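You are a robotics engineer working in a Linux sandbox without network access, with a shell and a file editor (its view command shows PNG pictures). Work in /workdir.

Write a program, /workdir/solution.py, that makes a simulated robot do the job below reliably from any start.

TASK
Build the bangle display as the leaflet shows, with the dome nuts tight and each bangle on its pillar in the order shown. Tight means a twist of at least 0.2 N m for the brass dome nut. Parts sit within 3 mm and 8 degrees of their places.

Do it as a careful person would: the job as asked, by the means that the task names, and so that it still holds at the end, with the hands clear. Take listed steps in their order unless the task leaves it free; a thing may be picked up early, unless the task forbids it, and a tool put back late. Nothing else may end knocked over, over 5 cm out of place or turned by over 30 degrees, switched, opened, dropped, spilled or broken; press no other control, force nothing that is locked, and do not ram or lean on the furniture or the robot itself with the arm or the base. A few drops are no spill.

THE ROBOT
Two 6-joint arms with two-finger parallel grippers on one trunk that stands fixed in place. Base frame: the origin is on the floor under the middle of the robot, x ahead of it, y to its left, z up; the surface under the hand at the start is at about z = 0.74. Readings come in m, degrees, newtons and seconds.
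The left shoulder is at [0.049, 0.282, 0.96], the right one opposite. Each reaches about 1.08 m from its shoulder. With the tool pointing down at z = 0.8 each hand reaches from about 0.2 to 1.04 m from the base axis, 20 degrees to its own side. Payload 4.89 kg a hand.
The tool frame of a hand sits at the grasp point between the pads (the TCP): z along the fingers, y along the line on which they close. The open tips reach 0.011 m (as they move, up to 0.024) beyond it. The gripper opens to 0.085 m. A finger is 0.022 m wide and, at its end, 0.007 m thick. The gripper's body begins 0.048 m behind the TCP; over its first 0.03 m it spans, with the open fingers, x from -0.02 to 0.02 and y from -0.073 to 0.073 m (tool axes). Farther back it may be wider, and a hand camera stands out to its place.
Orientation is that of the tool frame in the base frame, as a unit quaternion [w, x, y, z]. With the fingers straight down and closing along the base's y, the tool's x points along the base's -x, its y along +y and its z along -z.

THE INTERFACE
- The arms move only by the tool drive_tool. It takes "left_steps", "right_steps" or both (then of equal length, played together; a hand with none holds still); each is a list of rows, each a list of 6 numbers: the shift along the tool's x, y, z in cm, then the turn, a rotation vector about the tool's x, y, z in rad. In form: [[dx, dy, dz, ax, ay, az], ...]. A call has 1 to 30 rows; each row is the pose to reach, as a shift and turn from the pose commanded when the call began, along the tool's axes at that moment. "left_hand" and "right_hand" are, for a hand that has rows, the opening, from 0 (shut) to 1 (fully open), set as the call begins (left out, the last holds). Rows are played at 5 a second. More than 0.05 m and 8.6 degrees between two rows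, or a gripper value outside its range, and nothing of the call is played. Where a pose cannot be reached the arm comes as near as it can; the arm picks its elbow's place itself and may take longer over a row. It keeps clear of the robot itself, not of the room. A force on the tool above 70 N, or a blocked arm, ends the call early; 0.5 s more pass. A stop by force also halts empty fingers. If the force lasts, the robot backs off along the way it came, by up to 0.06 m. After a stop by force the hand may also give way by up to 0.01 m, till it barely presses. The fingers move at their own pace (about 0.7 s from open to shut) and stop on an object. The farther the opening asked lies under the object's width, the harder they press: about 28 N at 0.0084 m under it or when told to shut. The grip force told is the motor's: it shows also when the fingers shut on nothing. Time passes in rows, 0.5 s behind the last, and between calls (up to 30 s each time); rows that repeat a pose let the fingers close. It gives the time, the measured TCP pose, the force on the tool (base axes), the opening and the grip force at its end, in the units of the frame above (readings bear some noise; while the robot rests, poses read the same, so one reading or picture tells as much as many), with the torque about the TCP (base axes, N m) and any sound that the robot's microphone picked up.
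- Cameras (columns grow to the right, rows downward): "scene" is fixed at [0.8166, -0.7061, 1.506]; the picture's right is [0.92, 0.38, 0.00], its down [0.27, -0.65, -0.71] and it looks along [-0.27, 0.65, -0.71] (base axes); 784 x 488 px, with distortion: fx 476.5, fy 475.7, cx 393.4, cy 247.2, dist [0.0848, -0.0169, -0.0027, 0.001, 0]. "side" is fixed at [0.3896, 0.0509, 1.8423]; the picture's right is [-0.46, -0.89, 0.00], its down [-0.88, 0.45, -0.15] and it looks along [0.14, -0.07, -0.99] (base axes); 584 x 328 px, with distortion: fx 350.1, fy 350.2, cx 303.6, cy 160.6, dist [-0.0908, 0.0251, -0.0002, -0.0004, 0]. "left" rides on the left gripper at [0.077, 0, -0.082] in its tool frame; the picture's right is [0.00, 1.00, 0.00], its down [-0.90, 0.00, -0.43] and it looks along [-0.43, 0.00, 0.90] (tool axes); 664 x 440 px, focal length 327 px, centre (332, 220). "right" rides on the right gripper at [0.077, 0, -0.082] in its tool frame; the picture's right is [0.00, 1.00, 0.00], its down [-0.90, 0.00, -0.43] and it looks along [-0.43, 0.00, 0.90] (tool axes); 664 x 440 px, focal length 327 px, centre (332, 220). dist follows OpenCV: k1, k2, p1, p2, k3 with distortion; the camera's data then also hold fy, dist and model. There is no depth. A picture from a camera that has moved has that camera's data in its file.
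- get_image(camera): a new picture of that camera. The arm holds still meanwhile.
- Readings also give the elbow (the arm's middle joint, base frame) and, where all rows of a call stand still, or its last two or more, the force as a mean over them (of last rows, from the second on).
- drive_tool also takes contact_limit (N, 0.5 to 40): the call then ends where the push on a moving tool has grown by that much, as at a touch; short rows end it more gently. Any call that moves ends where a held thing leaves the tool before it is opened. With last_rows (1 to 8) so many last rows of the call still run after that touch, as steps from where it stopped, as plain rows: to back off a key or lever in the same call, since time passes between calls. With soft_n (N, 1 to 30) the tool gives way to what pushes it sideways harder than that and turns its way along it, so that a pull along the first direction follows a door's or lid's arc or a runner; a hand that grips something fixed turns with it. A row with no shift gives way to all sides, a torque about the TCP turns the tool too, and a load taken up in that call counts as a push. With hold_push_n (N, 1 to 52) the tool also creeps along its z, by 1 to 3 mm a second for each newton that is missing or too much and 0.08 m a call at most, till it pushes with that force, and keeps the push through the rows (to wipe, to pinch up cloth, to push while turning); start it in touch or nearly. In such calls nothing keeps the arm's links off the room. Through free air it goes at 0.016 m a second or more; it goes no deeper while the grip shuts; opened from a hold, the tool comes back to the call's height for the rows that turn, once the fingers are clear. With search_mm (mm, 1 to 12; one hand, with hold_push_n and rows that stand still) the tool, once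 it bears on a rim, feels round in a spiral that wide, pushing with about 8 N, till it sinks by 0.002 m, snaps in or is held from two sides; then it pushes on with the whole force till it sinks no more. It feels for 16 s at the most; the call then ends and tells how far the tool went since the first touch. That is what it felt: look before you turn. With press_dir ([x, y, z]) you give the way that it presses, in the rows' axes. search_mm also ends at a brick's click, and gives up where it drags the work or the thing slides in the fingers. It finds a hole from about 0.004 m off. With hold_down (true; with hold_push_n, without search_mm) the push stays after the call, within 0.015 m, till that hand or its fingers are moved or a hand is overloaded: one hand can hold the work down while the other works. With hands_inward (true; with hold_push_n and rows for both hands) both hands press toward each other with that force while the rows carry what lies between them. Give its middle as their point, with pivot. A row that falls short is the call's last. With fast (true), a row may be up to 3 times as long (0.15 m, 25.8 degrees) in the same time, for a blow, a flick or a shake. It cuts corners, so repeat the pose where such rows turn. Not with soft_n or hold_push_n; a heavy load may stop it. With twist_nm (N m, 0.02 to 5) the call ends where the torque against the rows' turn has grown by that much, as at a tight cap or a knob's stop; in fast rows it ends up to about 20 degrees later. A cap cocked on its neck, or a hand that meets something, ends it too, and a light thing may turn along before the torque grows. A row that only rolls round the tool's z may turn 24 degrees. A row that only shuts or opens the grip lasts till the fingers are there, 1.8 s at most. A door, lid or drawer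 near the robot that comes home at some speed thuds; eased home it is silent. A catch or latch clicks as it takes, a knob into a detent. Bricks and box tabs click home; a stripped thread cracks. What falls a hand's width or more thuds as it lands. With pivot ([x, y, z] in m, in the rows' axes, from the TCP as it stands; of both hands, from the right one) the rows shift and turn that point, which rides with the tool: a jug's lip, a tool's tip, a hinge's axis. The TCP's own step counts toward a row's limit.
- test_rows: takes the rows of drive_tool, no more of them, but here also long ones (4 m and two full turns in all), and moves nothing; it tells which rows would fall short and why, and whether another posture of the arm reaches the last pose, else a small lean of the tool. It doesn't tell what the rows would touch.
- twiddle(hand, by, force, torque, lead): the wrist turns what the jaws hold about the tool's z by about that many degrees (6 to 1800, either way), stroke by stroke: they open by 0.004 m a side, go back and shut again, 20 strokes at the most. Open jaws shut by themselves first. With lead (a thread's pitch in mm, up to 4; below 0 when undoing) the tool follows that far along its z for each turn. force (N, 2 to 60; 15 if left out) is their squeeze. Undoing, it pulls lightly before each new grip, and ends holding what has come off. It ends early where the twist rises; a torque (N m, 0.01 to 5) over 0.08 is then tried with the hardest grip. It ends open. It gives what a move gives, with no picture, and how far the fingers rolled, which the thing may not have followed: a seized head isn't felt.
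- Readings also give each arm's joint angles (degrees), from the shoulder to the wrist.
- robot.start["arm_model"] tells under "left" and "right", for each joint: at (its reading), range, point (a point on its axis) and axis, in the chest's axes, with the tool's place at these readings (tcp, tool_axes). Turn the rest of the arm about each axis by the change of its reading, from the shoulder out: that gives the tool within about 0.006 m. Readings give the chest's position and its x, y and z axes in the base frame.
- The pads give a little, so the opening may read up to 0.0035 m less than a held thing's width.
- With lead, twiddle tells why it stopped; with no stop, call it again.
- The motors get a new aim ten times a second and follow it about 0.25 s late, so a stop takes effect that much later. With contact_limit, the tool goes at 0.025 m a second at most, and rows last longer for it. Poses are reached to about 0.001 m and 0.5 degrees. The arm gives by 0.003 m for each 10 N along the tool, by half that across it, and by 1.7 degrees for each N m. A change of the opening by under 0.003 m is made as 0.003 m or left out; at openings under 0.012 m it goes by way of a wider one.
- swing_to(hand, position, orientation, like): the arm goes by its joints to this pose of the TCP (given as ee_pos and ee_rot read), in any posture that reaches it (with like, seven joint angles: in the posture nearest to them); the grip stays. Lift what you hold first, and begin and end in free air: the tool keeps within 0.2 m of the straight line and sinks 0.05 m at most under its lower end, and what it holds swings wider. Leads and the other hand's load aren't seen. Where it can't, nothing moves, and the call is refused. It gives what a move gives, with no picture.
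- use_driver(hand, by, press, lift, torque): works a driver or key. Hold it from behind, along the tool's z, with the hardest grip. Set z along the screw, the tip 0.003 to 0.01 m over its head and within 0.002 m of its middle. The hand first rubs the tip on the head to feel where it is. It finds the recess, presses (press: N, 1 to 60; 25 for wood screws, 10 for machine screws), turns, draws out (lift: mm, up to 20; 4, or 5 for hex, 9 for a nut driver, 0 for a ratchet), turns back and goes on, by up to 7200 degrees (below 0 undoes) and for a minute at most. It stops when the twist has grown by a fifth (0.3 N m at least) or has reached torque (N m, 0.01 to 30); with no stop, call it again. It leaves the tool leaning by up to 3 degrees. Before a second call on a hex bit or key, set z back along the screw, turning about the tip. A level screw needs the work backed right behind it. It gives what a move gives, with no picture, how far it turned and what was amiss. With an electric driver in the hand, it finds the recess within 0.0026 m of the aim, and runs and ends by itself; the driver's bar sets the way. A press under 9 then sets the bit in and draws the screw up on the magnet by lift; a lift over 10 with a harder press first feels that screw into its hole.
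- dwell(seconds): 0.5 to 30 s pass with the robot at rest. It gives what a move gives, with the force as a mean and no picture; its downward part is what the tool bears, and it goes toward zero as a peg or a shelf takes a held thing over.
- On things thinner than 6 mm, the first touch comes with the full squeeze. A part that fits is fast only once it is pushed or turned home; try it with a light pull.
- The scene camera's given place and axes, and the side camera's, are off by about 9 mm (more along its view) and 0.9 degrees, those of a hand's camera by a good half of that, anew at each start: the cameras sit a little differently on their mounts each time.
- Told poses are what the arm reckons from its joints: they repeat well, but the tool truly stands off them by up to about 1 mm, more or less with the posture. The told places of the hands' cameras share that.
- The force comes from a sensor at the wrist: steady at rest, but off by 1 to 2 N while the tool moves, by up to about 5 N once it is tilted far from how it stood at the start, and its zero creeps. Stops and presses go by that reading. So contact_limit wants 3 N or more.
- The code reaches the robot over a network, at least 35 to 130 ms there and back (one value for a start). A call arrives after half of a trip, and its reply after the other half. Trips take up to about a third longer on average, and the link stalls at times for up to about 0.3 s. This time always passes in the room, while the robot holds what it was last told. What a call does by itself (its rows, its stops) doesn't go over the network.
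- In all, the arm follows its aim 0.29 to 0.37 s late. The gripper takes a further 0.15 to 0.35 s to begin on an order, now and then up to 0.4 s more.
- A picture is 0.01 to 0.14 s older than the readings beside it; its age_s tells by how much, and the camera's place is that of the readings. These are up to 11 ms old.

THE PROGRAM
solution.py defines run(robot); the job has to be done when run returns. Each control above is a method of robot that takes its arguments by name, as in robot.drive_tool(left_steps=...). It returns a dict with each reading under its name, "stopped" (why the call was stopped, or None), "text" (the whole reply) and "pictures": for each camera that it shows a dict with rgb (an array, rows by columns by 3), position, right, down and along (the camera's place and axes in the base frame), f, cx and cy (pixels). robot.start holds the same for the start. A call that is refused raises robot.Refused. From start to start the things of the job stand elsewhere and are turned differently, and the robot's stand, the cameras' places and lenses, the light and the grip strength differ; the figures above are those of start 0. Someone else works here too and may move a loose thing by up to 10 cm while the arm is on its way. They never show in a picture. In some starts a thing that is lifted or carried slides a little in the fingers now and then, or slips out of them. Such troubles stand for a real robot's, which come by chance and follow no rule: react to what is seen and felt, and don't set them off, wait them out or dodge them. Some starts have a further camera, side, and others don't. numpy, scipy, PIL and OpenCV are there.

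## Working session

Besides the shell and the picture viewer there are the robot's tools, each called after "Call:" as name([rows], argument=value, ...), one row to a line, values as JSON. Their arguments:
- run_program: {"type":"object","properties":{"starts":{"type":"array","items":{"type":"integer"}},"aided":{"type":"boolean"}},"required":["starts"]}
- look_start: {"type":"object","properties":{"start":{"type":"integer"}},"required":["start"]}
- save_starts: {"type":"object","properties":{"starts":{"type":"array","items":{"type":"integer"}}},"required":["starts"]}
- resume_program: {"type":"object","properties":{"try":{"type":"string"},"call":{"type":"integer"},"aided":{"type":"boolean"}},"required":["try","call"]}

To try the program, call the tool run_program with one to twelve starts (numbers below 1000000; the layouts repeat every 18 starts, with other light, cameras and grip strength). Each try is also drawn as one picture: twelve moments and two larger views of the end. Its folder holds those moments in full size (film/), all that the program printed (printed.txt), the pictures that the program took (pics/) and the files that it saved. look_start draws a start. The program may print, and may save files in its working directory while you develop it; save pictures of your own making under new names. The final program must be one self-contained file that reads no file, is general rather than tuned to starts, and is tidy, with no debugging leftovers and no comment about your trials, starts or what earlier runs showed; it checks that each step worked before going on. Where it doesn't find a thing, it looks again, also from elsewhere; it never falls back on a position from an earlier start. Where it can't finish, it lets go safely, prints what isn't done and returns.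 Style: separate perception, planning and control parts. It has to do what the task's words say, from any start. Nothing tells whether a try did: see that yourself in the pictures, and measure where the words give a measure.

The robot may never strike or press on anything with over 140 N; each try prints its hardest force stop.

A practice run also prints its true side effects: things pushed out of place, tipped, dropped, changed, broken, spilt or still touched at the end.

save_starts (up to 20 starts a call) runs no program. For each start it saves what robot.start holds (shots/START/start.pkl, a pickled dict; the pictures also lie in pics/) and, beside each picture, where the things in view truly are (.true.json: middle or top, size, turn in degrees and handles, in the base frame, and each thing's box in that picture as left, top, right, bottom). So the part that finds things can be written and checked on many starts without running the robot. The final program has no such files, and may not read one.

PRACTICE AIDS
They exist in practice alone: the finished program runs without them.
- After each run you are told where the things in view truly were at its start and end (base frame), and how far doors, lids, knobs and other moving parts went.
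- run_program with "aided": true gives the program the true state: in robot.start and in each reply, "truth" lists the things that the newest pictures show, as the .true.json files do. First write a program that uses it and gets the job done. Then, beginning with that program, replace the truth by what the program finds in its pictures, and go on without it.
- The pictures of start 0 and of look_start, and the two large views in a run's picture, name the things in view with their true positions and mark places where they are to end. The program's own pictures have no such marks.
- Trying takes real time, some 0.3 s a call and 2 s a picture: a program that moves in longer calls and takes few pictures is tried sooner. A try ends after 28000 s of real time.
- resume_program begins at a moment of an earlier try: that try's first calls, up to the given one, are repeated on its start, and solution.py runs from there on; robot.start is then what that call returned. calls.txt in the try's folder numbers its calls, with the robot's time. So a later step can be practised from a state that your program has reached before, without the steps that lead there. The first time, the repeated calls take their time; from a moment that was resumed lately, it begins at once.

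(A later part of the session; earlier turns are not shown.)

```bash
cd /workdir && cat src/d_fit.py src/e_find.py src/e_scene.py
```

```text
# =====================================================================================
# Perception: fitting a known outline to the edges in pictures
# =====================================================================================

def hull_outline(cloud, view, to_camera, gap=3.0):
    """Points along the rim of a convex cloud as the view sees it, their normals, and the rim."""
    cloud = cloud.reshape(-1, 3)
    cloud = cloud[moved(to_camera, cloud)[:, 2] > 0.02]
    if len(cloud) < 3:
        return np.zeros((0, 3)), np.zeros((0, 2)), None
    pixels = np.float32(view.pixels(moved(to_camera, cloud)))
    first = cv2.convexHull(pixels, returnPoints=False)[:, 0]
    second = np.roll(first, -1)
    sides = pixels[second] - pixels[first]
    lengths = np.linalg.norm(sides, axis=1) + 1e-9
    run = np.r_[0, np.cumsum(lengths)]
    spots = np.arange(gap / 2, run[-1], gap)
    side = np.searchsorted(run, spots) - 1
    share = ((spots - run[side]) / lengths[side])[:, None]
    points = cloud[first[side]] * (1 - share) + cloud[second[side]] * share
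    return points, sides[side][:, ::-1] * [1, -1] / lengths[side, None], pixels[first]


def bore_outline(ring, view, to_camera):
    """Points along the inner rim of a ring, and their normals."""
    pixels = view.pixels(moved(to_camera, ring))
    middle = pixels.mean(1)
    along = np.roll(middle, -1, 0) - np.roll(middle, 1, 0)
    normals = along[:, ::-1] * [1, -1] / (np.linalg.norm(along, axis=1, keepdims=True) + 1e-9)
    normals *= np.sign(np.sum(normals * (middle.mean(0) - middle)))
    innermost = np.einsum("apk,ak->ap", pixels, normals).argmax(1)
    return ring[np.arange(len(ring)), innermost], normals


def outline(shape, view, to_camera):
    """The points of a shape where the view should show an edge, and the edges' normals."""
    hulls = [hull_outline(cloud, view, to_camera) for cloud in shape.solids]
    pieces = [hull_outline(mark, view, to_camera, gap=1.5)[:2] for mark in shape.marks]
    for points, normals, rim in hulls:
        keep = np.ones(len(points), bool)
        for other in (h[2] for h in hulls if h[2] is not rim and h[2] is not None):
            keep &= np.array([cv2.pointPolygonTest(other, tuple(p), True) < -1
                              for p in view.pixels(moved(to_camera, points))], bool)
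        pieces.append((points[keep], normals[keep]))
    if shape.hollow:
        pieces.append(bore_outline(shape.solids[0], view, to_camera))
    return np.vstack([p for p, _ in pieces]), np.vstack([n for _, n in pieces])


def nearest_edges(view, pixels, normals, reach):
    """How far along its normal each pixel lies from a clear edge, and whether there is one."""
    steps = np.arange(-reach - 1, reach + 1.01, 0.5)
    profiles = sample(view.image, pixels[:, None] + normals[:, None] * steps[:, None], cv2.INTER_CUBIC)
    slope = np.linalg.norm(profiles[:, 2:] - profiles[:, :-2], axis=2)
    steps = steps[1:-1]
    best = np.argmax((np.sqrt(slope) * np.exp(-0.5 * (steps / reach) ** 2))[:, 1:-1]
                     * ((slope[:, 1:-1] >= slope[:, :-2]) & (slope[:, 1:-1] >= slope[:, 2:])), 1) + 1
    before, peak, after = (slope[np.arange(len(best)), best + k] for k in (-1, 0, 1))
    offset = steps[best] + 0.25 * (before - after) / np.minimum(before - 2 * peak + after, -1e-6)
    return offset, (peak >= before) & (peak >= after) & (peak > 3.5)


@dataclass
class Fit:
    """support is the share of the visible outline that lies on an edge, seen its length."""
    values: np.ndarray
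    support: float
    seen: int
    frame: np.ndarray = None


def best_of(first, others):
    """The fit with most support; the others must be clearly better than the first."""
    def merit(fit):
        return fit.support * min(fit.seen / max(first.seen, 1), 1) ** 0.5 + 0.06 * (fit is first)

    return max([first, *others], key=merit)


def fit_outline(shape, views, to_camera, spread, reaches=(8, 4, 2, 2), start=None):
    """Finds the values that lay the shape's outline on the pictures' edges.

    to_camera(view, values) is the shape's frame in a view's camera. The values are expected
    within spread of zero. One more value, a change of the shape's swell, is fitted too.
    """
    spread = np.r_[spread, 0.15]
    values = np.zeros(len(spread)) if start is None else np.r_[start, 0.0]

    def misses(values):
        return shape.swell + values[-1] + np.concatenate([
            np.sum((view.pixels(moved(to_camera(view, values[:-1]), points)) - edges) * normals, 1)
            for view, points, normals, edges in matches])

    for reach in reaches:
        matches, seen = [], 0
        for view in views:
            frame = to_camera(view, values[:-1])
            points, normals = outline(shape, view, frame)
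            pixels = view.pixels(moved(frame, points))
            keep = view.shows(pixels) if len(points) else np.zeros(0, bool)
            if keep.any():
                offset, found = nearest_edges(view, pixels[keep], normals[keep], reach)
                edges = pixels[keep] + normals[keep] * offset[:, None]
                matches.append((view, points[keep][found], normals[keep][found], edges[found]))
                seen += keep.sum()
        if sum(len(match[1]) for match in matches) < 12:
            return Fit(values[:-1], 0.0, seen)
        miss = misses(values)
        slopes = np.stack([(misses(values + step) - miss) * 100 for step in np.diag(spread / 100)], 1)
        change = np.zeros(len(spread))
        for softness in np.geomspace(reach, reach / 5, 8):
            weighted = slopes / (1 + ((miss + slopes @ change) / softness) ** 2)[:, None]
            change = -np.linalg.solve(weighted.T @ slopes + np.eye(len(spread)),
                                      weighted.T @ miss + values / spread)
        values = values + change * spread
    return Fit(values[:-1], np.sum(np.abs(misses(values)) < 0.9) / seen, seen)


def refine_standing(shape, views, guess, lift=1e-5, reaches=(8, 4, 2, 2)):
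    """Fits a resting thing near a guessed frame; lift is how unsure its height is."""
    def frame(values):
        return pivot @ standing(*values) @ inverse(pivot) @ guess

    pivot = shift(*moved(guess, [0, 0, shape.middle]))
    spin = 10.0 if not is_upright(guess) else 1e-3 if shape.solids[0].ndim == 3 else 3.0
    fit = fit_outline(shape, views, lambda view, values: inverse(view.camera) @ frame(values),
                      [0.004, 0.004, lift, spin], reaches)
    fit.frame = frame(fit.values)
    return fit


def seek_standing(shape, views, guess, lift=1e-5, step=0.004):
    """Like refine_standing, but tries all round the guess, as inner edges can mislead a fit."""
    first = refine_standing(shape, views, guess, lift)
    if first.support > 0.9:
        return first
    return best_of(first, [refine_standing(shape, views, shift(*step * heading(angle)) @ guess, lift, (4, 2, 2))
                           for angle in range(0, 360, 45)])


def calibrate(eye, views, base):
    """Fits the camera's place on its tool together with the base that all the views show."""
    def mount(values):
        return CAMERA_MOUNT @ shift(*values[:3]) @ turn(*values[3:6])

    def frame(values):
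        return base @ standing(values[6], values[7], 0, values[8])

    def fit_from(start, reaches):
        eye.mount = mount(start)
        return fit_outline(BASE, [view.afresh() for view in views],
                           lambda view, values: inverse(view.tool @ mount(values)) @ frame(values),
                           [0.003, 0.003, 0.007, 0.5, 0.5, 0.5, 0.01, 0.01, 3], reaches, start)

    rough = fit_from(np.zeros(9), (24, 14, 8, 4, 2, 2)).values
    fit = max((fit_from(rough + np.r_[x, y, np.zeros(7)], (8, 4, 2, 2))
               for x, y in ((0, 0), (0.003, 0), (-0.003, 0), (0, 0.003), (0, -0.003))), key=lambda fit: fit.support)
    eye.mount, fit.frame = mount(fit.values), frame(fit.values)
    return fit


# =====================================================================================
# Perception: finding things on the table
# =====================================================================================

# Tones of the materials as (lightness, red, blue) and the spread of their hue.
COLOURS = {
    "table": (-0.1, 0.0, 0.0, 0.04), "wood": (-0.42, 0.33, -0.27, 0.10), "cream": (-0.05, 0.10, 0.01, 0.035),
    "brass": (-0.35, 0.3, -1.0, 0.33), "black": (-1.35, 0.06, 0.0, 0.12), "tan": (-0.45, 0.35, -0.34, 0.12),
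    "red": (-1.02, 0.89, 0.06, 0.25), "brown": (-0.9, 0.30, -0.12, 0.10), "pink": (-0.36, 0.44, 0.24, 0.14),
    "silver": (-0.1, 0.05, 0.11, 0.045), "blue": (-0.84, -0.19, 0.65, 0.22),
    "green": (-0.42, -0.39, -0.51, 0.2), "purple": (-0.95, 0.47, 0.72, 0.22),
}
BANGLE_COLOURS = [colour for layer in LAYERS for colour in layer]
WORK_AREA = ((0.3, -0.75), (1.2, 0.75))


def likeness(tones, colour):
    """From 0 to 1, how well the tones go with a colour; "any" is all that isn't the table."""
    if colour == "any":
        return 1 - likeness(tones * np.float32([0.6, 1, 1]), "table")
    light, red, blue, spread = COLOURS[colour]
    hue = ((tones[..., 1] - red) ** 2 + (tones[..., 2] - blue) ** 2) / spread ** 2
    return np.exp(-0.5 * (hue + ((tones[..., 0] - light) / 0.5) ** 2))


@dataclass(frozen=True)
class Pattern:
    """What a thing looks like from above at some heights: a rounded box, or a ring, of one colour,
    which stands out from what is around it by at least contrast."""
    colour: str
    contrast: float
    heights: tuple
    half_length: float = 0.0
    half_width: float = 0.0
    radius: float = 0.0
    step: float = 0.002
    yaws: tuple = (0.0,)


PATTERNS = {
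    BASE: Pattern("wood", 0.55, (BOARD_TOP,), 0.155, 0.0625, step=0.004, yaws=tuple(range(-180, 0, 3))),
    PILLAR: Pattern("cream", 0.38, (0.02, 0.04), radius=0.025),
    NUT: Pattern("brass", 0.45, (0.012,), radius=0.0135),
    BANGLE: Pattern("any", 0.36, (0.007,), radius=BANGLE_RADIUS),
    POST: Pattern("black", 0.28, tuple(np.linspace(0.025, 0.16, 7)), radius=0.007),
    SIGN: Pattern("wood", 0.55, (0.05,), 0.08, 0.009, yaws=tuple(range(-180, 0, 4))),
    LEAFLET: Pattern("any", 0.5, (0.0,), LEAFLET_WIDTH / 2, 0.02, step=0.004, yaws=tuple(range(-120, -59, 2))),
}


def level_grid(area, step):
    (x0, y0), (x1, y1) = area
    return np.stack(np.meshgrid(np.arange(x0, x1, step), np.arange(y0, y1, step), indexing="ij"), -1)


def level_map(views, grid, z, colour):
    """The colour's likeness over a level grid, averaged over the views, and where any view sees."""
    points = np.dstack([grid, np.full(grid.shape[:2], z)])
    total, weight = np.zeros((2,) + grid.shape[:2], np.float32)
    for view in views:
        tones, shown = view.tones_at(points)
        rays = np.float32(points - view.camera[:3, 3])
        steepness = shown * rays[..., 2] ** 2 / np.sum(rays ** 2, -1)
        total += steepness ** 3 * likeness(tones, colour)
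        weight += steepness ** 3
    return total / np.maximum(weight, 1e-6), np.float32(weight > 0.02)


def pattern_masks(shape, yaw):
    """The cells that a thing covers, and a band of cells around it."""
    pattern = PATTERNS[shape]
    half = int((np.hypot(pattern.half_length, 2 * pattern.half_width) + pattern.radius) / pattern.step) + 7
    cells = np.stack(np.mgrid[-half:half + 1, -half:half + 1], -1) * pattern.step
    x, y = cells @ heading(yaw), cells @ heading(yaw + 90)
    if shape is LEAFLET:
        y = y - pattern.half_width
    distance = np.hypot(np.maximum(np.abs(x) - pattern.half_length, 0),
                        np.maximum(np.abs(y) - pattern.half_width, 0)) - pattern.radius
    if shape.hollow:
        distance = np.abs(distance) - 0.003
    band = (distance > 1.5 * pattern.step) & (distance < 5.5 * pattern.step)
    if shape is LEAFLET:
        return np.float32(distance <= 0), np.float32(band & (y < 0)) * np.float32(1 + 4 * (y > -pattern.half_width))
    return np.float32(distance <= 0), np.float32(band)


def floor_heights(grid, base):
    """What a thing would stand on at each cell: the table, or the board of a base at this frame."""
    floor = np.full(grid.shape[:2], TABLE_HEIGHT)
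    if base is not None:
        inside = np.abs((grid - base[:2, 3]) @ base[:2, :2]) < BASE.blocks[0][2:4]
        floor += BOARD_TOP * inside.all(-1)
    return floor


def candidates(shape, views, area, colour=None, base=None, count=6, strictness=1.0):
    """The frames where a thing's pattern stands out most, the best first."""
    pattern = PATTERNS[shape]
    grid = level_grid(area, pattern.step)
    floor = floor_heights(grid, base)
    maps = [level_map(views, grid, floor + height, colour or pattern.colour) for height in pattern.heights]
    value, seen = np.mean([v * s for v, s in maps], 0), np.mean([s for _, s in maps], 0)

    def mean_under(mask):
        share = cv2.filter2D(seen, -1, mask / mask.sum(), borderType=cv2.BORDER_CONSTANT)
        total = cv2.filter2D(value, -1, mask / mask.sum(), borderType=cv2.BORDER_CONSTANT)
        return total / np.maximum(share, 0.01), share

    contrasts = []
    for yaw in pattern.yaws:
        (inside, share), (around, share_around) = map(mean_under, pattern_masks(shape, yaw))
        contrasts.append((inside - around) * np.minimum(np.minimum(share, share_around) / 0.7, 1))
    contrast, best_yaw = np.max(contrasts, 0), np.argmax(contrasts, 0)
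    found = []
    for _ in range(count):
        cell = np.unravel_index(contrast.argmax(), contrast.shape)
        if contrast[cell] < strictness * pattern.contrast:
            break
        found.append(standing(*grid[cell], floor[cell], pattern.yaws[best_yaw[cell]]))
        span = max(2 * pattern.radius, pattern.half_length, 0.03)
        contrast[np.linalg.norm(grid - grid[cell], axis=-1) < span] = 0
    return found


def area_around(frame, reach_x, reach_y=None):
    half = np.array([reach_x, reach_y or reach_x])
    return frame[:2, 3] - half, frame[:2, 3] + half


def find_base(views):
    """The base's frame, with the post holes on its +y side, or None."""
    def hole_lightness(frame):
        holes = moved(frame, [[*hole, BOARD_TOP] for hole in POST_HOLES])
        return np.mean([t[0] for view in views for t, shown in zip(*view.tones_at(holes)) if shown] or [0])

    for guess in candidates(BASE, views, WORK_AREA, count=1):
        return min((refine_standing(BASE, views, guess @ turn(z=spin), reaches=(14, 8, 4, 2)).frame
                    for spin in (0, 180)), key=hole_lightness)
    return None


def bangle_tones(view, frame):
    """The tones along the top of a bangle, degree by degree, and where it is in sight."""
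    top = lathe([(BANGLE_RADIUS + dr, 0.0104) for dr in (-0.001, 0, 0.001)], count=360)
    tones, shown = view.tones_at(moved(frame, top))
    return tones.mean(1), shown.all(1)


def clasp_turn(views, frame, within=180):
    """By how much a bangle's clasp lies off the frame's x, or None if it isn't in sight.
    The clasp is the arc that least matches the band."""
    oddness, weight = np.zeros((2, 360))
    for view in views:
        tones, shown = bangle_tones(view, frame)
        if shown.mean() > 0.3:
            off = np.linalg.norm((tones - np.median(tones[shown], 0)) * [0.15, 1, 1], axis=1)
            oddness += shown * (np.minimum(off / np.percentile(off[shown], 96), 1) - 0.5)
            weight += shown
    turns = np.arange(-within, within, 0.25)
    arcs = np.clip((CLASP_ARC / 2 - np.abs(wrapped(np.arange(360) - turns[:, None]))) / 6 + 0.5, 0, 1)
    match = arcs @ (oddness / np.maximum(weight, 1))
    return turns[match.argmax()] if match.max() > CLASP_ARC / 5 else None


def fit_in_hand(shape, view, expected, grip_point):
    """A held thing's frame in the tool's frame. Between the pads it can only slide and pitch; one
    picture hardly tells the two apart, so the smallest change that explains it is taken."""
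    def fit_from(start, x, z, pitch, pitch_spread):
        pivot = shift(*moved(start, grip_point))

        def frame(values):
            change = shift(*values[:3] + [x, 0, z]) @ turn(*values[3:] + [0, pitch, 0])
            return pivot @ change @ inverse(pivot) @ start

        fit = fit_outline(shape, [view], lambda _, values: inverse(view.eye.mount) @ frame(values),
                          [0.003, 0.0005, 0.003, 0.4, pitch_spread, 0.4])
        fit.frame = frame(fit.values)
        return fit

    def grid(start, xs_mm, zs_mm, pitches=(0,), pitch_spread=0.3):
        return [fit_from(start, x / 1000, z / 1000, pitch, pitch_spread)
                for x, z, pitch in itertools.product(xs_mm, zs_mm, pitches)]

    best = fit_from(expected, 0, 0, 0, 0.3)
    if best.support < 0.9:
        best = best_of(best, grid(expected, [0], [0], (-3, 0, 3), 3))
    if best.support < 0.7:
        best = best_of(best, grid(expected, range(-12, 13, 4), range(-20, 17, 4)))
    if best.support < 0.7:
        best = best_of(best, grid(expected, range(-10, 11, 5), range(-15, 11, 5), range(-32, 33, 8), 4))
    if best.support < 0.9:
        best = best_of(best, grid(best.frame, (-3, 0, 3), (-1.5, 1.5)))
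    return best


# =====================================================================================
# Perception: what is known of the table
# =====================================================================================

KIT = [(PILLAR, None, 3), (NUT, None, 3), (POST, None, 2), (SIGN, None, 1)] + [
    (BANGLE, colour, 1) for colour in BANGLE_COLOURS]
HOLDER_FLOOR = 0.006


@dataclass(eq=False)
class Thing:
    """A thing in the room. seat is its frame on the base once it is mounted. A lost thing's frame
    only tells where to begin looking for it. tried are the poses in which a hand has gone for it."""
    shape: Shape
    frame: np.ndarray
    colour: str = None
    seat: np.ndarray = None
    lost: bool = False
    tried: tuple = ()

    @property
    def name(self):
        return f"{self.colour} {self.shape.name}" if self.colour else self.shape.name

    @property
    def cloud(self):
        return np.vstack([solid.reshape(-1, 3) for solid in self.shape.solids])

    @property
    def top(self):
        return moved(self.frame, self.cloud)[:, 2].max()


def without(view, things, above=0.0, margin=4):
    """A copy of the view in which these things, from a height up, are left out."""
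    view = view.afresh()
    for thing in things:
        pieces = [thing.cloud]
        if thing.shape.hollow:
            sections = thing.shape.solids[0][::3]
            pieces = np.concatenate([sections, np.roll(sections, 1, 0)], 1)
        for piece in np.maximum(moved(thing.frame, pieces), [-np.inf, -np.inf, above]):
            if moved(inverse(view.camera), piece)[:, 2].min() > 0.02:
                view.hide(piece, margin)
    return view


def measure(shape, views, guess, may_have_fallen=False):
    """Fits a part near an upright guess; a bangle's frame is turned to its clasp."""
    fit = seek_standing(shape, views, guess)
    if may_have_fallen:
        falls = [refine_standing(shape, views, guess @ fall, reaches=(16, 8, 4, 2)) for fall in shape.falls]
        likeliest = sorted(falls, key=lambda fall: -fall.support)[:3]
        fit = best_of(fit, [seek_standing(shape, views, fall.frame, step=0.007) for fall in likeliest])
    if shape is BANGLE:
        fit.frame = fit.frame @ turn(z=clasp_turn(views, fit.frame) or 0.0)
    return fit


class Scene:
    def __init__(self):
        self.base = None
        self.parts = []
        self.fixtures = {}

    def things(self, but=None):
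        things = [self.base, *self.parts, *self.fixtures.values()]
        return [thing for thing in things if thing is not None and thing is not but and not thing.lost]

    def loose(self, shape, colour=None):
        return [part for part in self.parts if part.shape is shape and part.colour == colour and part.seat is None]

    def mounted(self):
        return [part for part in self.parts if part.seat is not None]

    def move_base(self, frame):
        self.base.frame = frame
        for part in self.mounted():
            part.frame = frame @ part.seat

    def sightings(self, shape, colour, views, area, but=None, strictness=1.0):
        """Rough frames of such parts in an area, leaving out those that are known already."""
        known = [thing for thing in self.things(but) if thing.shape is shape]
        return [guess @ shift(z=HOLDER_FLOOR * (shape is POST))
                for guess in candidates(shape, views, area, colour, self.base.frame, strictness=strictness)
                if all(apart(guess, part.frame) > 0.02 for part in known)]

    def take_stock(self, views):
        """Adds the parts that are still missing. Tells whether all is found."""
        area = area_around(self.base.frame @ shift(y=0.04), 0.36, 0.58)
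        missing = 0
        for shape, colour, count in KIT:
            wanted = count - len(self.loose(shape, colour))
            guesses = self.sightings(shape, colour, views, area)[:wanted] if wanted else []
            self.parts += [Thing(shape, measure(shape, views, guess).frame, colour) for guess in guesses]
            missing += wanted - len(guesses)
        behind = area_around(self.base.frame @ shift(y=0.28), 0.18, 0.4)
        for frame in candidates(LEAFLET, views, behind, count=1):
            self.fixtures[LEAFLET] = Thing(LEAFLET, frame)
            self.fixtures[WALL] = Thing(WALL, standing(*frame[:3, 3], -90))
        self.note_holder()
        return not missing and LEAFLET in self.fixtures

    def note_holder(self):
        posts = [post.frame[:2, 3] for post in self.loose(POST)]
        if len(posts) == 2 and np.linalg.norm(posts[1] - posts[0]) < 0.07:
            yaw = np.degrees(np.arctan2(*(posts[1] - posts[0])[::-1]))
            self.fixtures[HOLDER] = Thing(HOLDER, standing(*np.mean(posts, 0), TABLE_HEIGHT, yaw))

    def traces(self, part, views, reach):
        """Where within reach of its last place a loose part may be, the likeliest first."""
        area = area_around(part.frame, reach + np.hypot(*part.cloud[:, :2].T).max() + 0.02)
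        return [guess for guess in self.sightings(part.shape, part.colour, views, area, part, strictness=0.55)
                if apart(guess, part.frame) < reach]

    def adopt(self, part, fit):
        """Takes a fit for a loose part's place if it is good enough, else the part is lost."""
        part.lost = fit.support < 0.55
        if not part.lost:
            part.frame = fit.frame
            self.note_holder()
        return not part.lost

    def follow(self, part, view):
        """Measures a loose part anew. Tells whether it is still about where it was."""
        fit = measure(part.shape, [view], part.frame)
        if fit.support < 0.9 and is_upright(part.frame):
            fit = best_of(fit, [measure(part.shape, [view], guess) for guess in self.traces(part, [view], 0.03)])
        return self.adopt(part, fit)

    def follow_base(self, views):
        """Fits the base, helped by the studs, nuts and posts on it. Tells whether it is in its place."""
        def clouds(*shapes):
            return tuple(moved(part.seat, part.cloud) for part in self.mounted() if part.shape in shapes)

        tops = clouds(NUT) + tuple(lathe([(0.004, STUD_TOP)], *stud) for stud in STUDS[len(clouds(NUT)):])
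        display = replace(BASE, solids=BASE.solids + clouds(PILLAR, BANGLE), marks=BASE.marks + tops + clouds(POST))
        fit = refine_standing(display, views, self.base.frame)
        if fit.support < 0.7:
            fit = seek_standing(display, views, fit.frame, step=0.007)
        if fit.support > 0.55:
            self.move_base(fit.frame)
        return fit.support > 0.55

    def under(self, frame):
        """The mounted parts on the same stud or hole as a frame."""
        return [part for part in self.mounted() if apart(part.frame, frame) < 0.01]

    def unscreened(self, view, part, frame):
        """The view less what the pillar and the nut within a part at this frame hide of it."""
        top = replace(part, frame=frame).top
        return without(view, [other for other in self.under(frame) if other.top > top], above=top, margin=2)

    def is_seated(self, part, seat, views):
        """Tells whether the views show a part at a seat on the base."""
        goal = self.base.frame @ seat
        views = [self.unscreened(view, part, goal) for view in views]
        fit = refine_standing(part.shape, views, goal, lift=0.001)
        if fit.support < 0.55 or np.linalg.norm(fit.values[:3]) > 0.005:
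            return False
        if part.shape is not BANGLE:
            return True
        tones = np.vstack([tones[shown] for tones, shown in (bangle_tones(view, fit.frame) for view in views)])
        return len(tones) > 0 and np.percentile(likeness(tones, part.colour), 75) > 0.15

    def clutter(self, view, around):
        """Blocks for whatever else the view shows near a frame."""
        known = [thing for thing in self.things() if thing.shape is not WALL and apart(thing.frame, around) < 0.3]
        grid = level_grid(area_around(around, 0.1), 0.004)
        other, seen = level_map([without(view, known)], grid, TABLE_HEIGHT, "any")
        solid = cv2.erode(np.uint8(other * seen > 0.8), np.ones((3, 3), np.uint8))
        return np.reshape([[*cell, TABLE_HEIGHT + 0.06, 1, 0, 0, 0, 0.008]
                           for cell in grid[::2, ::2][solid[::2, ::2] > 0]], (-1, 8))
```

```bash
cd /workdir && cat src/f_plan.py src/g_arm.py
```

```text
# =====================================================================================
# Planning: reach and clearance
# =====================================================================================

SIDES = {"left": 1, "right": -1}
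WINDING_LIMIT = 168.0
LEAST_SPARE_REACH = 0.012


def shoulder(side):
    return np.array([0.06, 0.42 * SIDES[side], 0.96])


def wrist(side, frame):
    """The wrist's corners at a tool frame, from the hand to the forearm, and the arm's heading."""
    along = frame[:3, 2]
    outer = frame[:3, 3] - 0.242 * along
    x, y, _ = outer - shoulder(side)
    yaw = np.degrees(np.arctan2(y, x) + SIDES[side] * np.arcsin(0.134 / max(np.hypot(x, y), 0.2)))
    link = np.array([*-along[2] * heading(yaw), along[:2] @ heading(yaw)])
    inner = outer - 0.1 * link / np.linalg.norm(link)
    return np.array([outer, inner, inner + [*0.134 * heading(yaw + 90 * SIDES[side]), 0]]), yaw


def stretch(side, frame):
    """How much reach the arm has to spare at a tool frame, and the yaw that leaves its wrist unwound."""
    corners, yaw = wrist(side, frame)
    return 0.817 - np.linalg.norm(corners[-1] - shoulder(side)), yaw


def leaned(side, pose):
    """The pose, leaned away from the shoulder as far as the arm needs to reach it."""
    pose = np.array(pose, float)
    outward = pose[:2] - shoulder(side)[:2]
    for _ in range(120):
        if stretch(side, tool_frame(pose))[0] >= LEAST_SPARE_REACH:
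            break
        pose[4:] += 0.5 * outward / np.linalg.norm(outward)
    return pose


def hand_points(opening):
    """Points on the undersides of fingers, palm, body, camera and wrist, in the tool's frame."""
    sections = finger_sections(opening)
    rims = np.concatenate([sections, (sections + np.roll(sections, 1, 2)) / 2], 2)
    fingers = [rims[:, :-1] * (1 - share) + rims[:, 1:] * share for share in (0, 1 / 3, 2 / 3)]
    half_span = sections[1, -1, 2, 1]
    palm = [[x, y, PALM] for x in np.linspace(-0.02, 0.02, 5) for y in np.linspace(-half_span, half_span, 15)]
    camera = [[x, y, z] for x in np.linspace(0.03, 0.11, 8) for y in np.linspace(-0.035, 0.035, 7)
              for z in (-0.065, -0.13) if z > -0.1 or x > 0.1 or abs(y) > 0.03]
    body = lathe([(0.03, -0.075), (0.045, -0.075), (0.048, -0.12), (0.05, -0.16),
                  (0.065, -0.19), (0.075, -0.24)], count=20)
    return np.vstack([np.reshape(part, (-1, 3)) for part in (fingers, palm, camera, body)])


def blocks_of(things):
    """The room that things take, as rows of (x, y, top, cos, sin, half length, half width, rounding)."""
    return np.reshape([[*moved(thing.frame, [x, y, top]), *heading(yaw_of(thing.frame)), *size]
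                       for thing in things for x, y, *size, top in thing.shape.blocks], (-1, 8))


def clearance(points, blocks):
    """The least distance from points to blocks, which reach from the table up to their tops."""
    x, y, top, cos, sin, half_length, half_width, rounding = np.float32(blocks).T
    points = np.float32(points)[..., None]
    dx, dy = points[:, 0] - x, points[:, 1] - y
    level = np.hypot(np.maximum(np.abs(dx * cos + dy * sin) - half_length, 0),
                     np.maximum(np.abs(dy * cos - dx * sin) - half_width, 0)) - rounding
    return np.min(np.hypot(np.maximum(level, 0), np.maximum(points[:, 2] - top, 0)), initial=1.0)


def viewpoint(side, spot, yaw, least_height, blocks):
    """The pose from which the hand's camera sees a spot of the table, clear of the blocks."""
    for height in least_height + np.arange(0, 0.15, 0.02):
        level = np.asarray(spot)[:2] + (0.077 - 0.27 * height) * heading(yaw)
        pose = leaned(side, [*level, TABLE_HEIGHT + height - 0.082, yaw, 0, 0])
        if clearance(moved(tool_frame(pose), hand_points(FULL_OPENING)), blocks) > 0.03:
            return pose
    return None


# =====================================================================================
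# Planning: grasps
# =====================================================================================

@dataclass(frozen=True)
class Hold:
    """How a part is handled: the height of the grip on it, how far the tips reach past the grip,
    its width there, the opening to approach with, how far it slides down onto its seat, and the
    last part of that way, which it also slides by itself."""
    height: float
    depth: float
    width: float
    opening: float
    entry: float
    slack: float


BANGLE_RELEASE = 0.025          # over the board; any lower, the palm would meet the dome nut
HOLDS = {
    PILLAR: Hold(0.030, 0.012, 0.050, 0.066, STUD_TOP - BOARD_TOP, 0.015),
    NUT: Hold(0.007, 0.004, 0.0276, 0.041, 0.007, 0.0035),
    BANGLE: Hold(0.0055, 0.004, 0.068, 0.082, PILLAR_HEIGHT + NUT_HEIGHT - BANGLE_RELEASE, 0.018),
    POST: Hold(0.1285, 0.019, 0.014, 0.030, SPIGOT, 0.006),
    SIGN: Hold(0.032, 0.016, 0.018, 0.034, SPIGOT, 0.004),
}
# To tip a part up: the hand's turn, and its lean before and after. The camera limits one of them.
TIPPINGS = ((0, 30, -45), (0, 15, -60), (0, 15, -45), (0, 0, -60), (180, 45, -30), (180, 30, -30))
LOOK_RISE = 0.09
OVERRUN = 0.004                 # how far past its goal a part is lowered if nothing is felt


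def release_frame(shape, seat):
    """Where on the base a part is lowered to. A bangle is let go just short of the one below it,
    as pressing would squeeze that one out of its place."""
    drop = max(BOARD_TOP + BANGLE_RELEASE - seat[2, 3], OVERRUN + 0.002)
    return shift(z=drop) @ seat if shape is BANGLE else seat


def grip_frame(shape, spin, tilt, along=0.0, cant=0.0):
    """The tool's frame in a part's frame: spun about the part's axis and tilted about the line on
    which the fingers close. On a flat part the grip moves toward the tips' lower corners. The sign
    may also be taken along its length, and by a canted hand, which rocks it as the fingers close."""
    hold = HOLDS[shape]
    cornerward = 0.0003 * np.clip(tilt, -20, 20) * (hold.height < 0.01)
    depth = hold.depth * (1 - min(abs(tilt), 20) / 45)
    return (turn(z=spin) @ shift(along, 0, hold.height) @ turn(x=cant) @ FINGERS_DOWN @ turn(y=tilt)
            @ shift(cornerward, 0, depth - fingertip(hold.width)))


def rate(side, frame, rise, points, blocks, clutter=()):
    """The pose for a tool frame, and its cost; the hand must also be able to rise straight from it."""
    spare, unwound = stretch(side, frame)
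    spare = min(spare, stretch(side, shift(z=rise) @ frame)[0])
    pose = tool_pose(frame, unwound)
    winding = abs(pose[3] - unwound) / WINDING_LIMIT
    if spare < LEAST_SPARE_REACH or winding > 1:
        return pose, np.inf
    hand = moved(frame, points)
    room = min(clearance(hand, blocks), hand[points[:, 2] <= PALM, 2].min() - TABLE_HEIGHT)
    if room < 0.002:
        return pose, np.inf
    crowding = max(1 - clearance(hand, clutter) / 0.015, 0) if len(clutter) else 0
    return pose, 0.04 / min(room, 0.025) + 0.03 / min(spare, 0.06) - 0.5 * min(spare, 0.3) + winding ** 4 + 3 * crowding


def staleness(thing, pick):
    """The cost of going for a thing once more in a way that has not led to the goal."""
    return 3.0 * sum(row_count(pick, pose, 0.015, 25) < 1 for pose in thing.tried)


def blocks_beside(things, goal):
    """The blocks of all things but those onto which a part is put at its goal."""
    return blocks_of([thing for thing in things if thing.seat is None or apart(thing.frame, goal) > 0.01])


@dataclass
class Grasp:
    """The arm, its hold, its poses at both ends of the way, and the part's frame in the tool's frame."""
    side: str
    hold: Hold
    pick: np.ndarray
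    place: np.ndarray
    in_hand: np.ndarray
    cost: float


def plan_grasp(thing, goal, others, clutter, poses):
    """The best way for one of the arms, which stand at poses, to take a thing to its goal, or None."""
    shape, hold = thing.shape, HOLDS[thing.shape]
    points = hand_points(hold.opening)
    at_pick, at_place = blocks_of(others), blocks_beside(others, goal)
    if shape is SIGN:
        spins, alongs, cants = np.array([0.0, 180.0]), (0, -0.02, 0.02, -0.04, 0.04), (0, -4, 4, -8, 8)
    else:
        spins, alongs, cants = np.arange(0, 360, 7.5), (0,), (0,)
    if shape is BANGLE:
        spins = spins[np.abs(wrapped(spins, 180)) <= 52.5]
    best = None
    for tilts in ((0,), (-6, 6), (-12, 12), (-18, 18), (-26, 26)):
        for side, tilt, along, cant in itertools.product(poses, tilts, alongs, cants):
            base_cost = abs(tilt) / 6 + abs(along) / 0.015 + abs(cant) / 3
            base_cost += 1.0 * (np.linalg.norm(poses[side][:2] - thing.frame[:2, 3]) > 0.1)
            if best and best.cost < base_cost + 3.9:
                continue
            picks, pick_costs = map(np.array, zip(*(
                rate(side, thing.frame @ grip_frame(shape, spin, tilt, along, cant), 0.04, points, at_pick, clutter)
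                for spin in spins)))
            places, place_costs = map(np.array, zip(*(
                rate(side, goal @ grip_frame(shape, spin, tilt, along), hold.entry + 0.01, points, at_place)
                for spin in spins)))
            pick_costs += np.abs(picks[:, 3] - poses[side][3]) / 150 + [staleness(thing, pick) for pick in picks]
            costs = base_cost + pick_costs[:, None] + place_costs + np.abs(picks[:, 3:4] - places[:, 3]) / 300
            if shape is BANGLE:
                costs[~np.eye(len(spins), dtype=bool)] = np.inf
            i, j = np.unravel_index(costs.argmin(), costs.shape)
            if costs[i, j] < (best.cost if best else np.inf):
                in_hand = inverse(grip_frame(shape, spins[i], tilt, along))
                best = Grasp(side, hold, picks[i], places[j], in_hand, costs[i, j])
    return best


def clearing(thing, others, clutter):
    """Where a fallen part's middle could lie on the table close by with more room, or None."""
    middle = moved(thing.frame, [0, 0, thing.shape.middle])
    height = middle[2] - moved(thing.frame, thing.cloud)[:, 2].min() + TABLE_HEIGHT
    blocks, front = np.vstack([blocks_of(others), *clutter]), min(other.frame[0, 3] for other in others)
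    spots = [np.r_[middle[:2] + distance * heading(angle), height]
             for distance in (0.04, 0.08, 0.12) for angle in range(0, 360, 20)]
    rooms = [clearance([spot], blocks) * (spot[0] > front) for spot in spots]
    return spots[np.argmax(rooms)] if max(rooms) > 0.04 else None


def rescues(thing):
    """Ways to handle a fallen part, as (cost, hold, way, the hand's turn, its lean before and after).
    The hand takes it leaning toward its foot and sets it down leaning the other way, so nearly
    upright that it settles by itself. Failing that, it only carries it, if need be by its ends."""
    hold, axis, length = HOLDS[thing.shape], thing.frame[:3, 2], thing.cloud[:, 2].max()
    on_head = axis[2] < -0.7
    footward = np.degrees(np.arctan2(-axis[1], -axis[0]))
    for way in range(0, 360, 30) if on_head else [footward]:
        for flip, first, second in TIPPINGS:
            yield (first - second < 75) * (20 if on_head else 3), hold, way, flip, first, second
    for spin, lean in itertools.product(range(0, 360, 30), (0, -20, 20, -40)):
        width = length if spin % 180 == 90 and not on_head else hold.width
        if on_head or spin % 90 == 0:
            yield 40, replace(hold, width=width, opening=width + 0.009), footward + spin, 0, lean, lean


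def plan_righting(thing, others, clutter, poses):
    """The best way to tip a fallen part up or to lay it where that can be done, or None."""
    blocks = blocks_of(others)
    middle, aside = moved(thing.frame, [0, 0, thing.shape.middle]), clearing(thing, others, clutter)

    def leaning(side, hold, spot, way, flip, lean):
        frame = tool_frame([*spot, way + flip, *lean * heading(way)]) @ shift(z=0.005 - fingertip(hold.width))
        corners = wrist(side, frame)[0]
        pose, cost = rate(side, frame, 0.04, hand_points(hold.opening), blocks, clutter)
        has_room = min(clearance(corners, blocks), corners[:, 2].min() - TABLE_HEIGHT) > 0.09
        return pose, cost + abs(lean) / 30 if has_room else np.inf

    best = None
    for (cost, hold, way, flip, first, second), side in itertools.product(rescues(thing), poses):
        pick, pick_cost = leaning(side, hold, middle, way, flip, first)
        cost += pick_cost + staleness(thing, pick) + (np.linalg.norm(poses[side][:2] - middle[:2]) > 0.1)
        for spot, swing in itertools.product((middle, aside) if first > second else (aside,), range(0, 360, 30)):
            if spot is None or cost >= (best.cost if best else np.inf):
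                continue
            place, place_cost = leaning(side, hold, spot, way + swing, flip, second)
            total = cost + place_cost + 2 * (spot is aside) + abs(pick[3] - place[3]) / 100
            if total < (best.cost if best else np.inf):
                best = Grasp(side, hold, pick, place, inverse(tool_frame(pick)) @ thing.frame, total)
    return best


def aligned(tool, in_hand, goal, symmetry):
    """The tool frame nearest to this one that holds a part upright at its goal. symmetry is the
    turn after which the part looks the same, or None for a round one."""
    part = tool @ in_hand
    axis = part[:3, 2]
    upright = turn(*np.degrees(np.cross(axis, [0, 0, 1])) / np.sinc(np.arccos(min(axis[2], 1)) / np.pi))
    spin = wrapped(yaw_of(goal) - yaw_of(upright @ part), symmetry) if symmetry else 0.0
    return shift(*goal[:3, 3]) @ turn(z=spin) @ upright @ shift(*-part[:3, 3]) @ tool


def winding_side(base, stud):
    """The arm that winds a nut: the one at whose end of the base it is, else the one with more reach."""
    if abs(stud[1, 3] - base[1, 3]) > 0.03:
        return "left" if stud[1, 3] > base[1, 3] else "right"
    return max(SIDES, key=lambda side: stretch(side, stud @ FINGERS_DOWN)[0])


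def plan_steadying(side, base, stud, others):
    """The pose in which shut fingers press on their own end of the board, leaning clear of the
    hand that winds the nut at stud."""
    points, blocks = hand_points(0.0), blocks_of([other for other in others if other.shape is not BASE])
    ends = moved(base, [[x, 0.035, BOARD_TOP] for x in (-0.137, 0.137)])
    tip = ends[np.argmax(ends[:, 1] * SIDES[side])]
    inward = np.degrees(np.arctan2(*(stud[:2, 3] - tip[:2])[::-1]))
    options = []
    for lean, way, yaw in itertools.product((10, 20, 30), (-45, -20, 0, 20, 45), range(0, 360, 15)):
        frame = tool_frame([*tip, yaw, *lean * heading(inward + way)]) @ shift(z=-fingertip(0.0))
        pose, cost = rate(side, frame, 0.03, points, blocks)
        hand = moved(frame, points[points[:, 2] <= PALM])
        gap = np.linalg.norm(hand[:, :2] - stud[:2, 3], axis=1).min() - 0.117
        if gap > 0.008 and cost < np.inf:
            options.append((cost + lean / 10 + 0.08 / min(gap, 0.05), pose))
    return min(options, key=lambda option: option[0])[1] if options else None


# =====================================================================================
# Planning: paths
# =====================================================================================

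def route(side, start, goal, points, blocks, margin, lowest):
    """The corners of a way up, across and down on which the points (hand and load) keep a margin
    from the blocks and stay above lowest. It climbs no higher and no sooner than it has to."""
    def at(pose, height):
        return np.r_[pose[:2], height, pose[3:]]

    def is_free(pose, height):
        cloud = moved(tool_frame(leaned(side, at(pose, height))), points)
        return cloud[:, 2].min() > lowest and clearance(cloud, blocks) > margin

    def least_height(poses, floor):
        return next((height for height in np.arange(floor, 1.3, 0.005)
                     if all(is_free(pose, height) for pose in poses)), 1.3)

    across = np.linspace(start, goal, int(row_count(start, at(goal, start[2]), 0.015)) + 3)
    low = least_height(across[:1], start[2])
    high = least_height(across, max(low, goal[2]))
    low_leg = list(itertools.takewhile(lambda pose: is_free(pose, low), across))
    if len(low_leg) < 4 or high < low + 0.02:
        return [at(start, high), at(goal, high), goal]
    return [at(start, low), at(low_leg[-1], low), at(low_leg[-1], high), at(goal, high), goal]


def row_count(a, b, length=0.045, angle=8.0):
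    """How many rows of the greatest length and angle lie between two poses."""
    return max(np.linalg.norm(b[:3] - a[:3]) / length, (abs(b[3] - a[3]) + np.hypot(*(b - a)[4:])) / angle)


def glide(side, start, corners):
    """Rows from corner to corner that start and end each leg gently and stay within reach."""
    rows, last = [], start
    for corner in corners:
        if row_count(start, corner) < 0.002:
            continue
        count = int(np.ceil(row_count(start, corner))) + 2
        speeds = np.minimum(np.minimum(np.arange(1, count + 1), np.arange(count, 0, -1)), 3)
        for share in np.cumsum(speeds) / speeds.sum():
            row = leaned(side, start + (corner - start) * share)
            rows += list(np.linspace(last, row, int(row_count(last, row, 0.047, 8.3)) + 2)[1:])
            last = row
        start = corner
    return rows + [last]


# =====================================================================================
# Control: one arm
# =====================================================================================

class Trouble(Exception):
    """A step did not go as planned."""


class Impasse(Trouble):
    """A step can't be done, so that trying again is of no use."""


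class Arm:
    """pose and frame are where the tool is measured to be; aim is the pose that it was told.
    They differ by a fraction of a millimetre that comes out anew with each move."""

    def __init__(self, robot, side):
        self.robot, self.side = robot, side
        self.eye = Eye()
        self.held = self.hold = self.in_hand = self.taken_at = None
        self.note(robot.start)
        self.aim = self.pose

    def note(self, reply):
        def reading(name):
            return reply[f"{self.side}_{name}"]

        told = shift(*reading("ee_pos"))
        told[:3, :3] = Rotation.from_quat(np.roll(reading("ee_rot"), -1)).as_matrix()
        joints = reading("joint angles")
        self.frame = self.eye.datum @ told
        self.pose = tool_pose(self.frame, (joints[6] - joints[0]) * SIDES[self.side])
        self.opening = reading("opening")
        self.force = np.array(reading("ft_force"))
        self.twist = reading("ft_torque")[2]

    def move_datum(self, offset):
        self.eye.datum = shift(*offset) @ self.eye.datum
        self.frame = shift(*offset) @ self.frame
        self.pose, self.aim = (pose + np.r_[offset, 0, 0, 0] for pose in (self.pose, self.aim))

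    def drive(self, rows, **options):
        """One call of the robot. Keeps track of the aim and gives the reason of a stop, if any."""
        steps = inverse(tool_frame(self.aim)) @ [tool_frame(row) for row in rows]
        options[f"{self.side}_steps"] = [
            np.r_[step[:3, 3] * 100, Rotation.from_matrix(step[:3, :3]).as_rotvec()].tolist() for step in steps]
        reply = self.robot.drive_tool(**options)
        self.note(reply)
        before, self.aim = self.aim, np.array(rows[-1])
        way = self.aim - before
        if reply["stopped"] and "contact_limit" in options and way[:3].any():
            self.aim = before + way * ((self.pose - before)[:3] @ way[:3]) / (way[:3] @ way[:3])
        if row_count(self.pose, self.aim, 0.0025, 1.5) > 1 or (reply["stopped"] and "contact_limit" not in options):
            self.aim = self.pose
        elif np.linalg.norm(way[:3]) > 0.02:
            self.aim = self.aim + 0.3 * (self.pose - self.aim)
        return reply["stopped"]

    def play(self, rows, opening=None, **options):
        """Drives through poses. Tells whether a touch or twist that was asked for ended them."""
        if opening is not None:
            options[f"{self.side}_hand"] = float(np.clip(opening / FULL_OPENING, 0, 1))
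        for first in range(0, len(rows), 30):
            stopped = self.drive(rows[first:first + 30], **options)
            if self.held:
                self.check_load(stopped)
            if stopped and "asked" in stopped:
                return True
            if stopped:
                raise Trouble(stopped)
        return False

    def check_load(self, stopped):
        if "left the tool" in (stopped or "") or self.opening < self.hold.width - 0.005:
            part, self.held = self.held, None
            part.frame, part.lost = self.frame @ self.in_hand, True
            raise Trouble(f"the {part.name} slipped out of the fingers")

    def go(self, *corners, opening=None):
        for _ in range(3):
            rows = glide(self.side, self.aim, corners)
            self.play(rows, opening)
            if row_count(self.pose, rows[-1], 0.0025, 1.5) < 1:
                return
            corners = corners[-1:]
        raise Trouble(f"the {self.side} arm fell short")

    def creep(self, pose, limit=5.0, step=0.004):
        """Goes straight toward a pose until something is touched. Tells whether it was."""
        count = min(int(row_count(self.aim, pose, step, 2.0)) + 1, 30)
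        rows = [leaned(self.side, row) for row in np.linspace(self.aim, pose, count + 1)[1:]]
        return self.play(rows, contact_limit=limit)

    def roll(self, pose, step, **options):
        return self.play(np.linspace(self.aim, pose, int(abs(pose[3] - self.aim[3]) / step) + 2)[1:], **options)

    def centre(self, point, target):
        """Brings a point of the tool's frame over a target, by small hops until one lands well."""
        for gain in (1.0, 0.3, 0.3, 0.3, 0.3, 0.3, 0.3):
            miss = target - moved(self.frame, point)
            if np.hypot(miss[0], miss[1]) < 0.00033 and abs(miss[2]) < 0.001:
                break
            aim = self.aim + gain * np.r_[miss, 0, 0, 0]
            self.play([raised(aim, 0.004), raised(aim, 0.002), aim])

    def rise(self, height):
        self.go(raised(self.aim, height))

    def set_fingers(self, opening):
        self.play([self.aim], opening)

    def rest(self, seconds=0.5):
        self.note(self.robot.dwell(seconds=seconds))

    def look(self):
        return View(self.robot.get_image(camera=self.side)["pictures"][self.side], self.eye, self.opening)

    def points(self, opening=None):
        """The hand and its load as points in the tool's frame."""
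        points = hand_points(max(self.opening, opening or 0))
        return np.vstack([points, moved(self.in_hand, self.held.cloud[::3])]) if self.held else points
```

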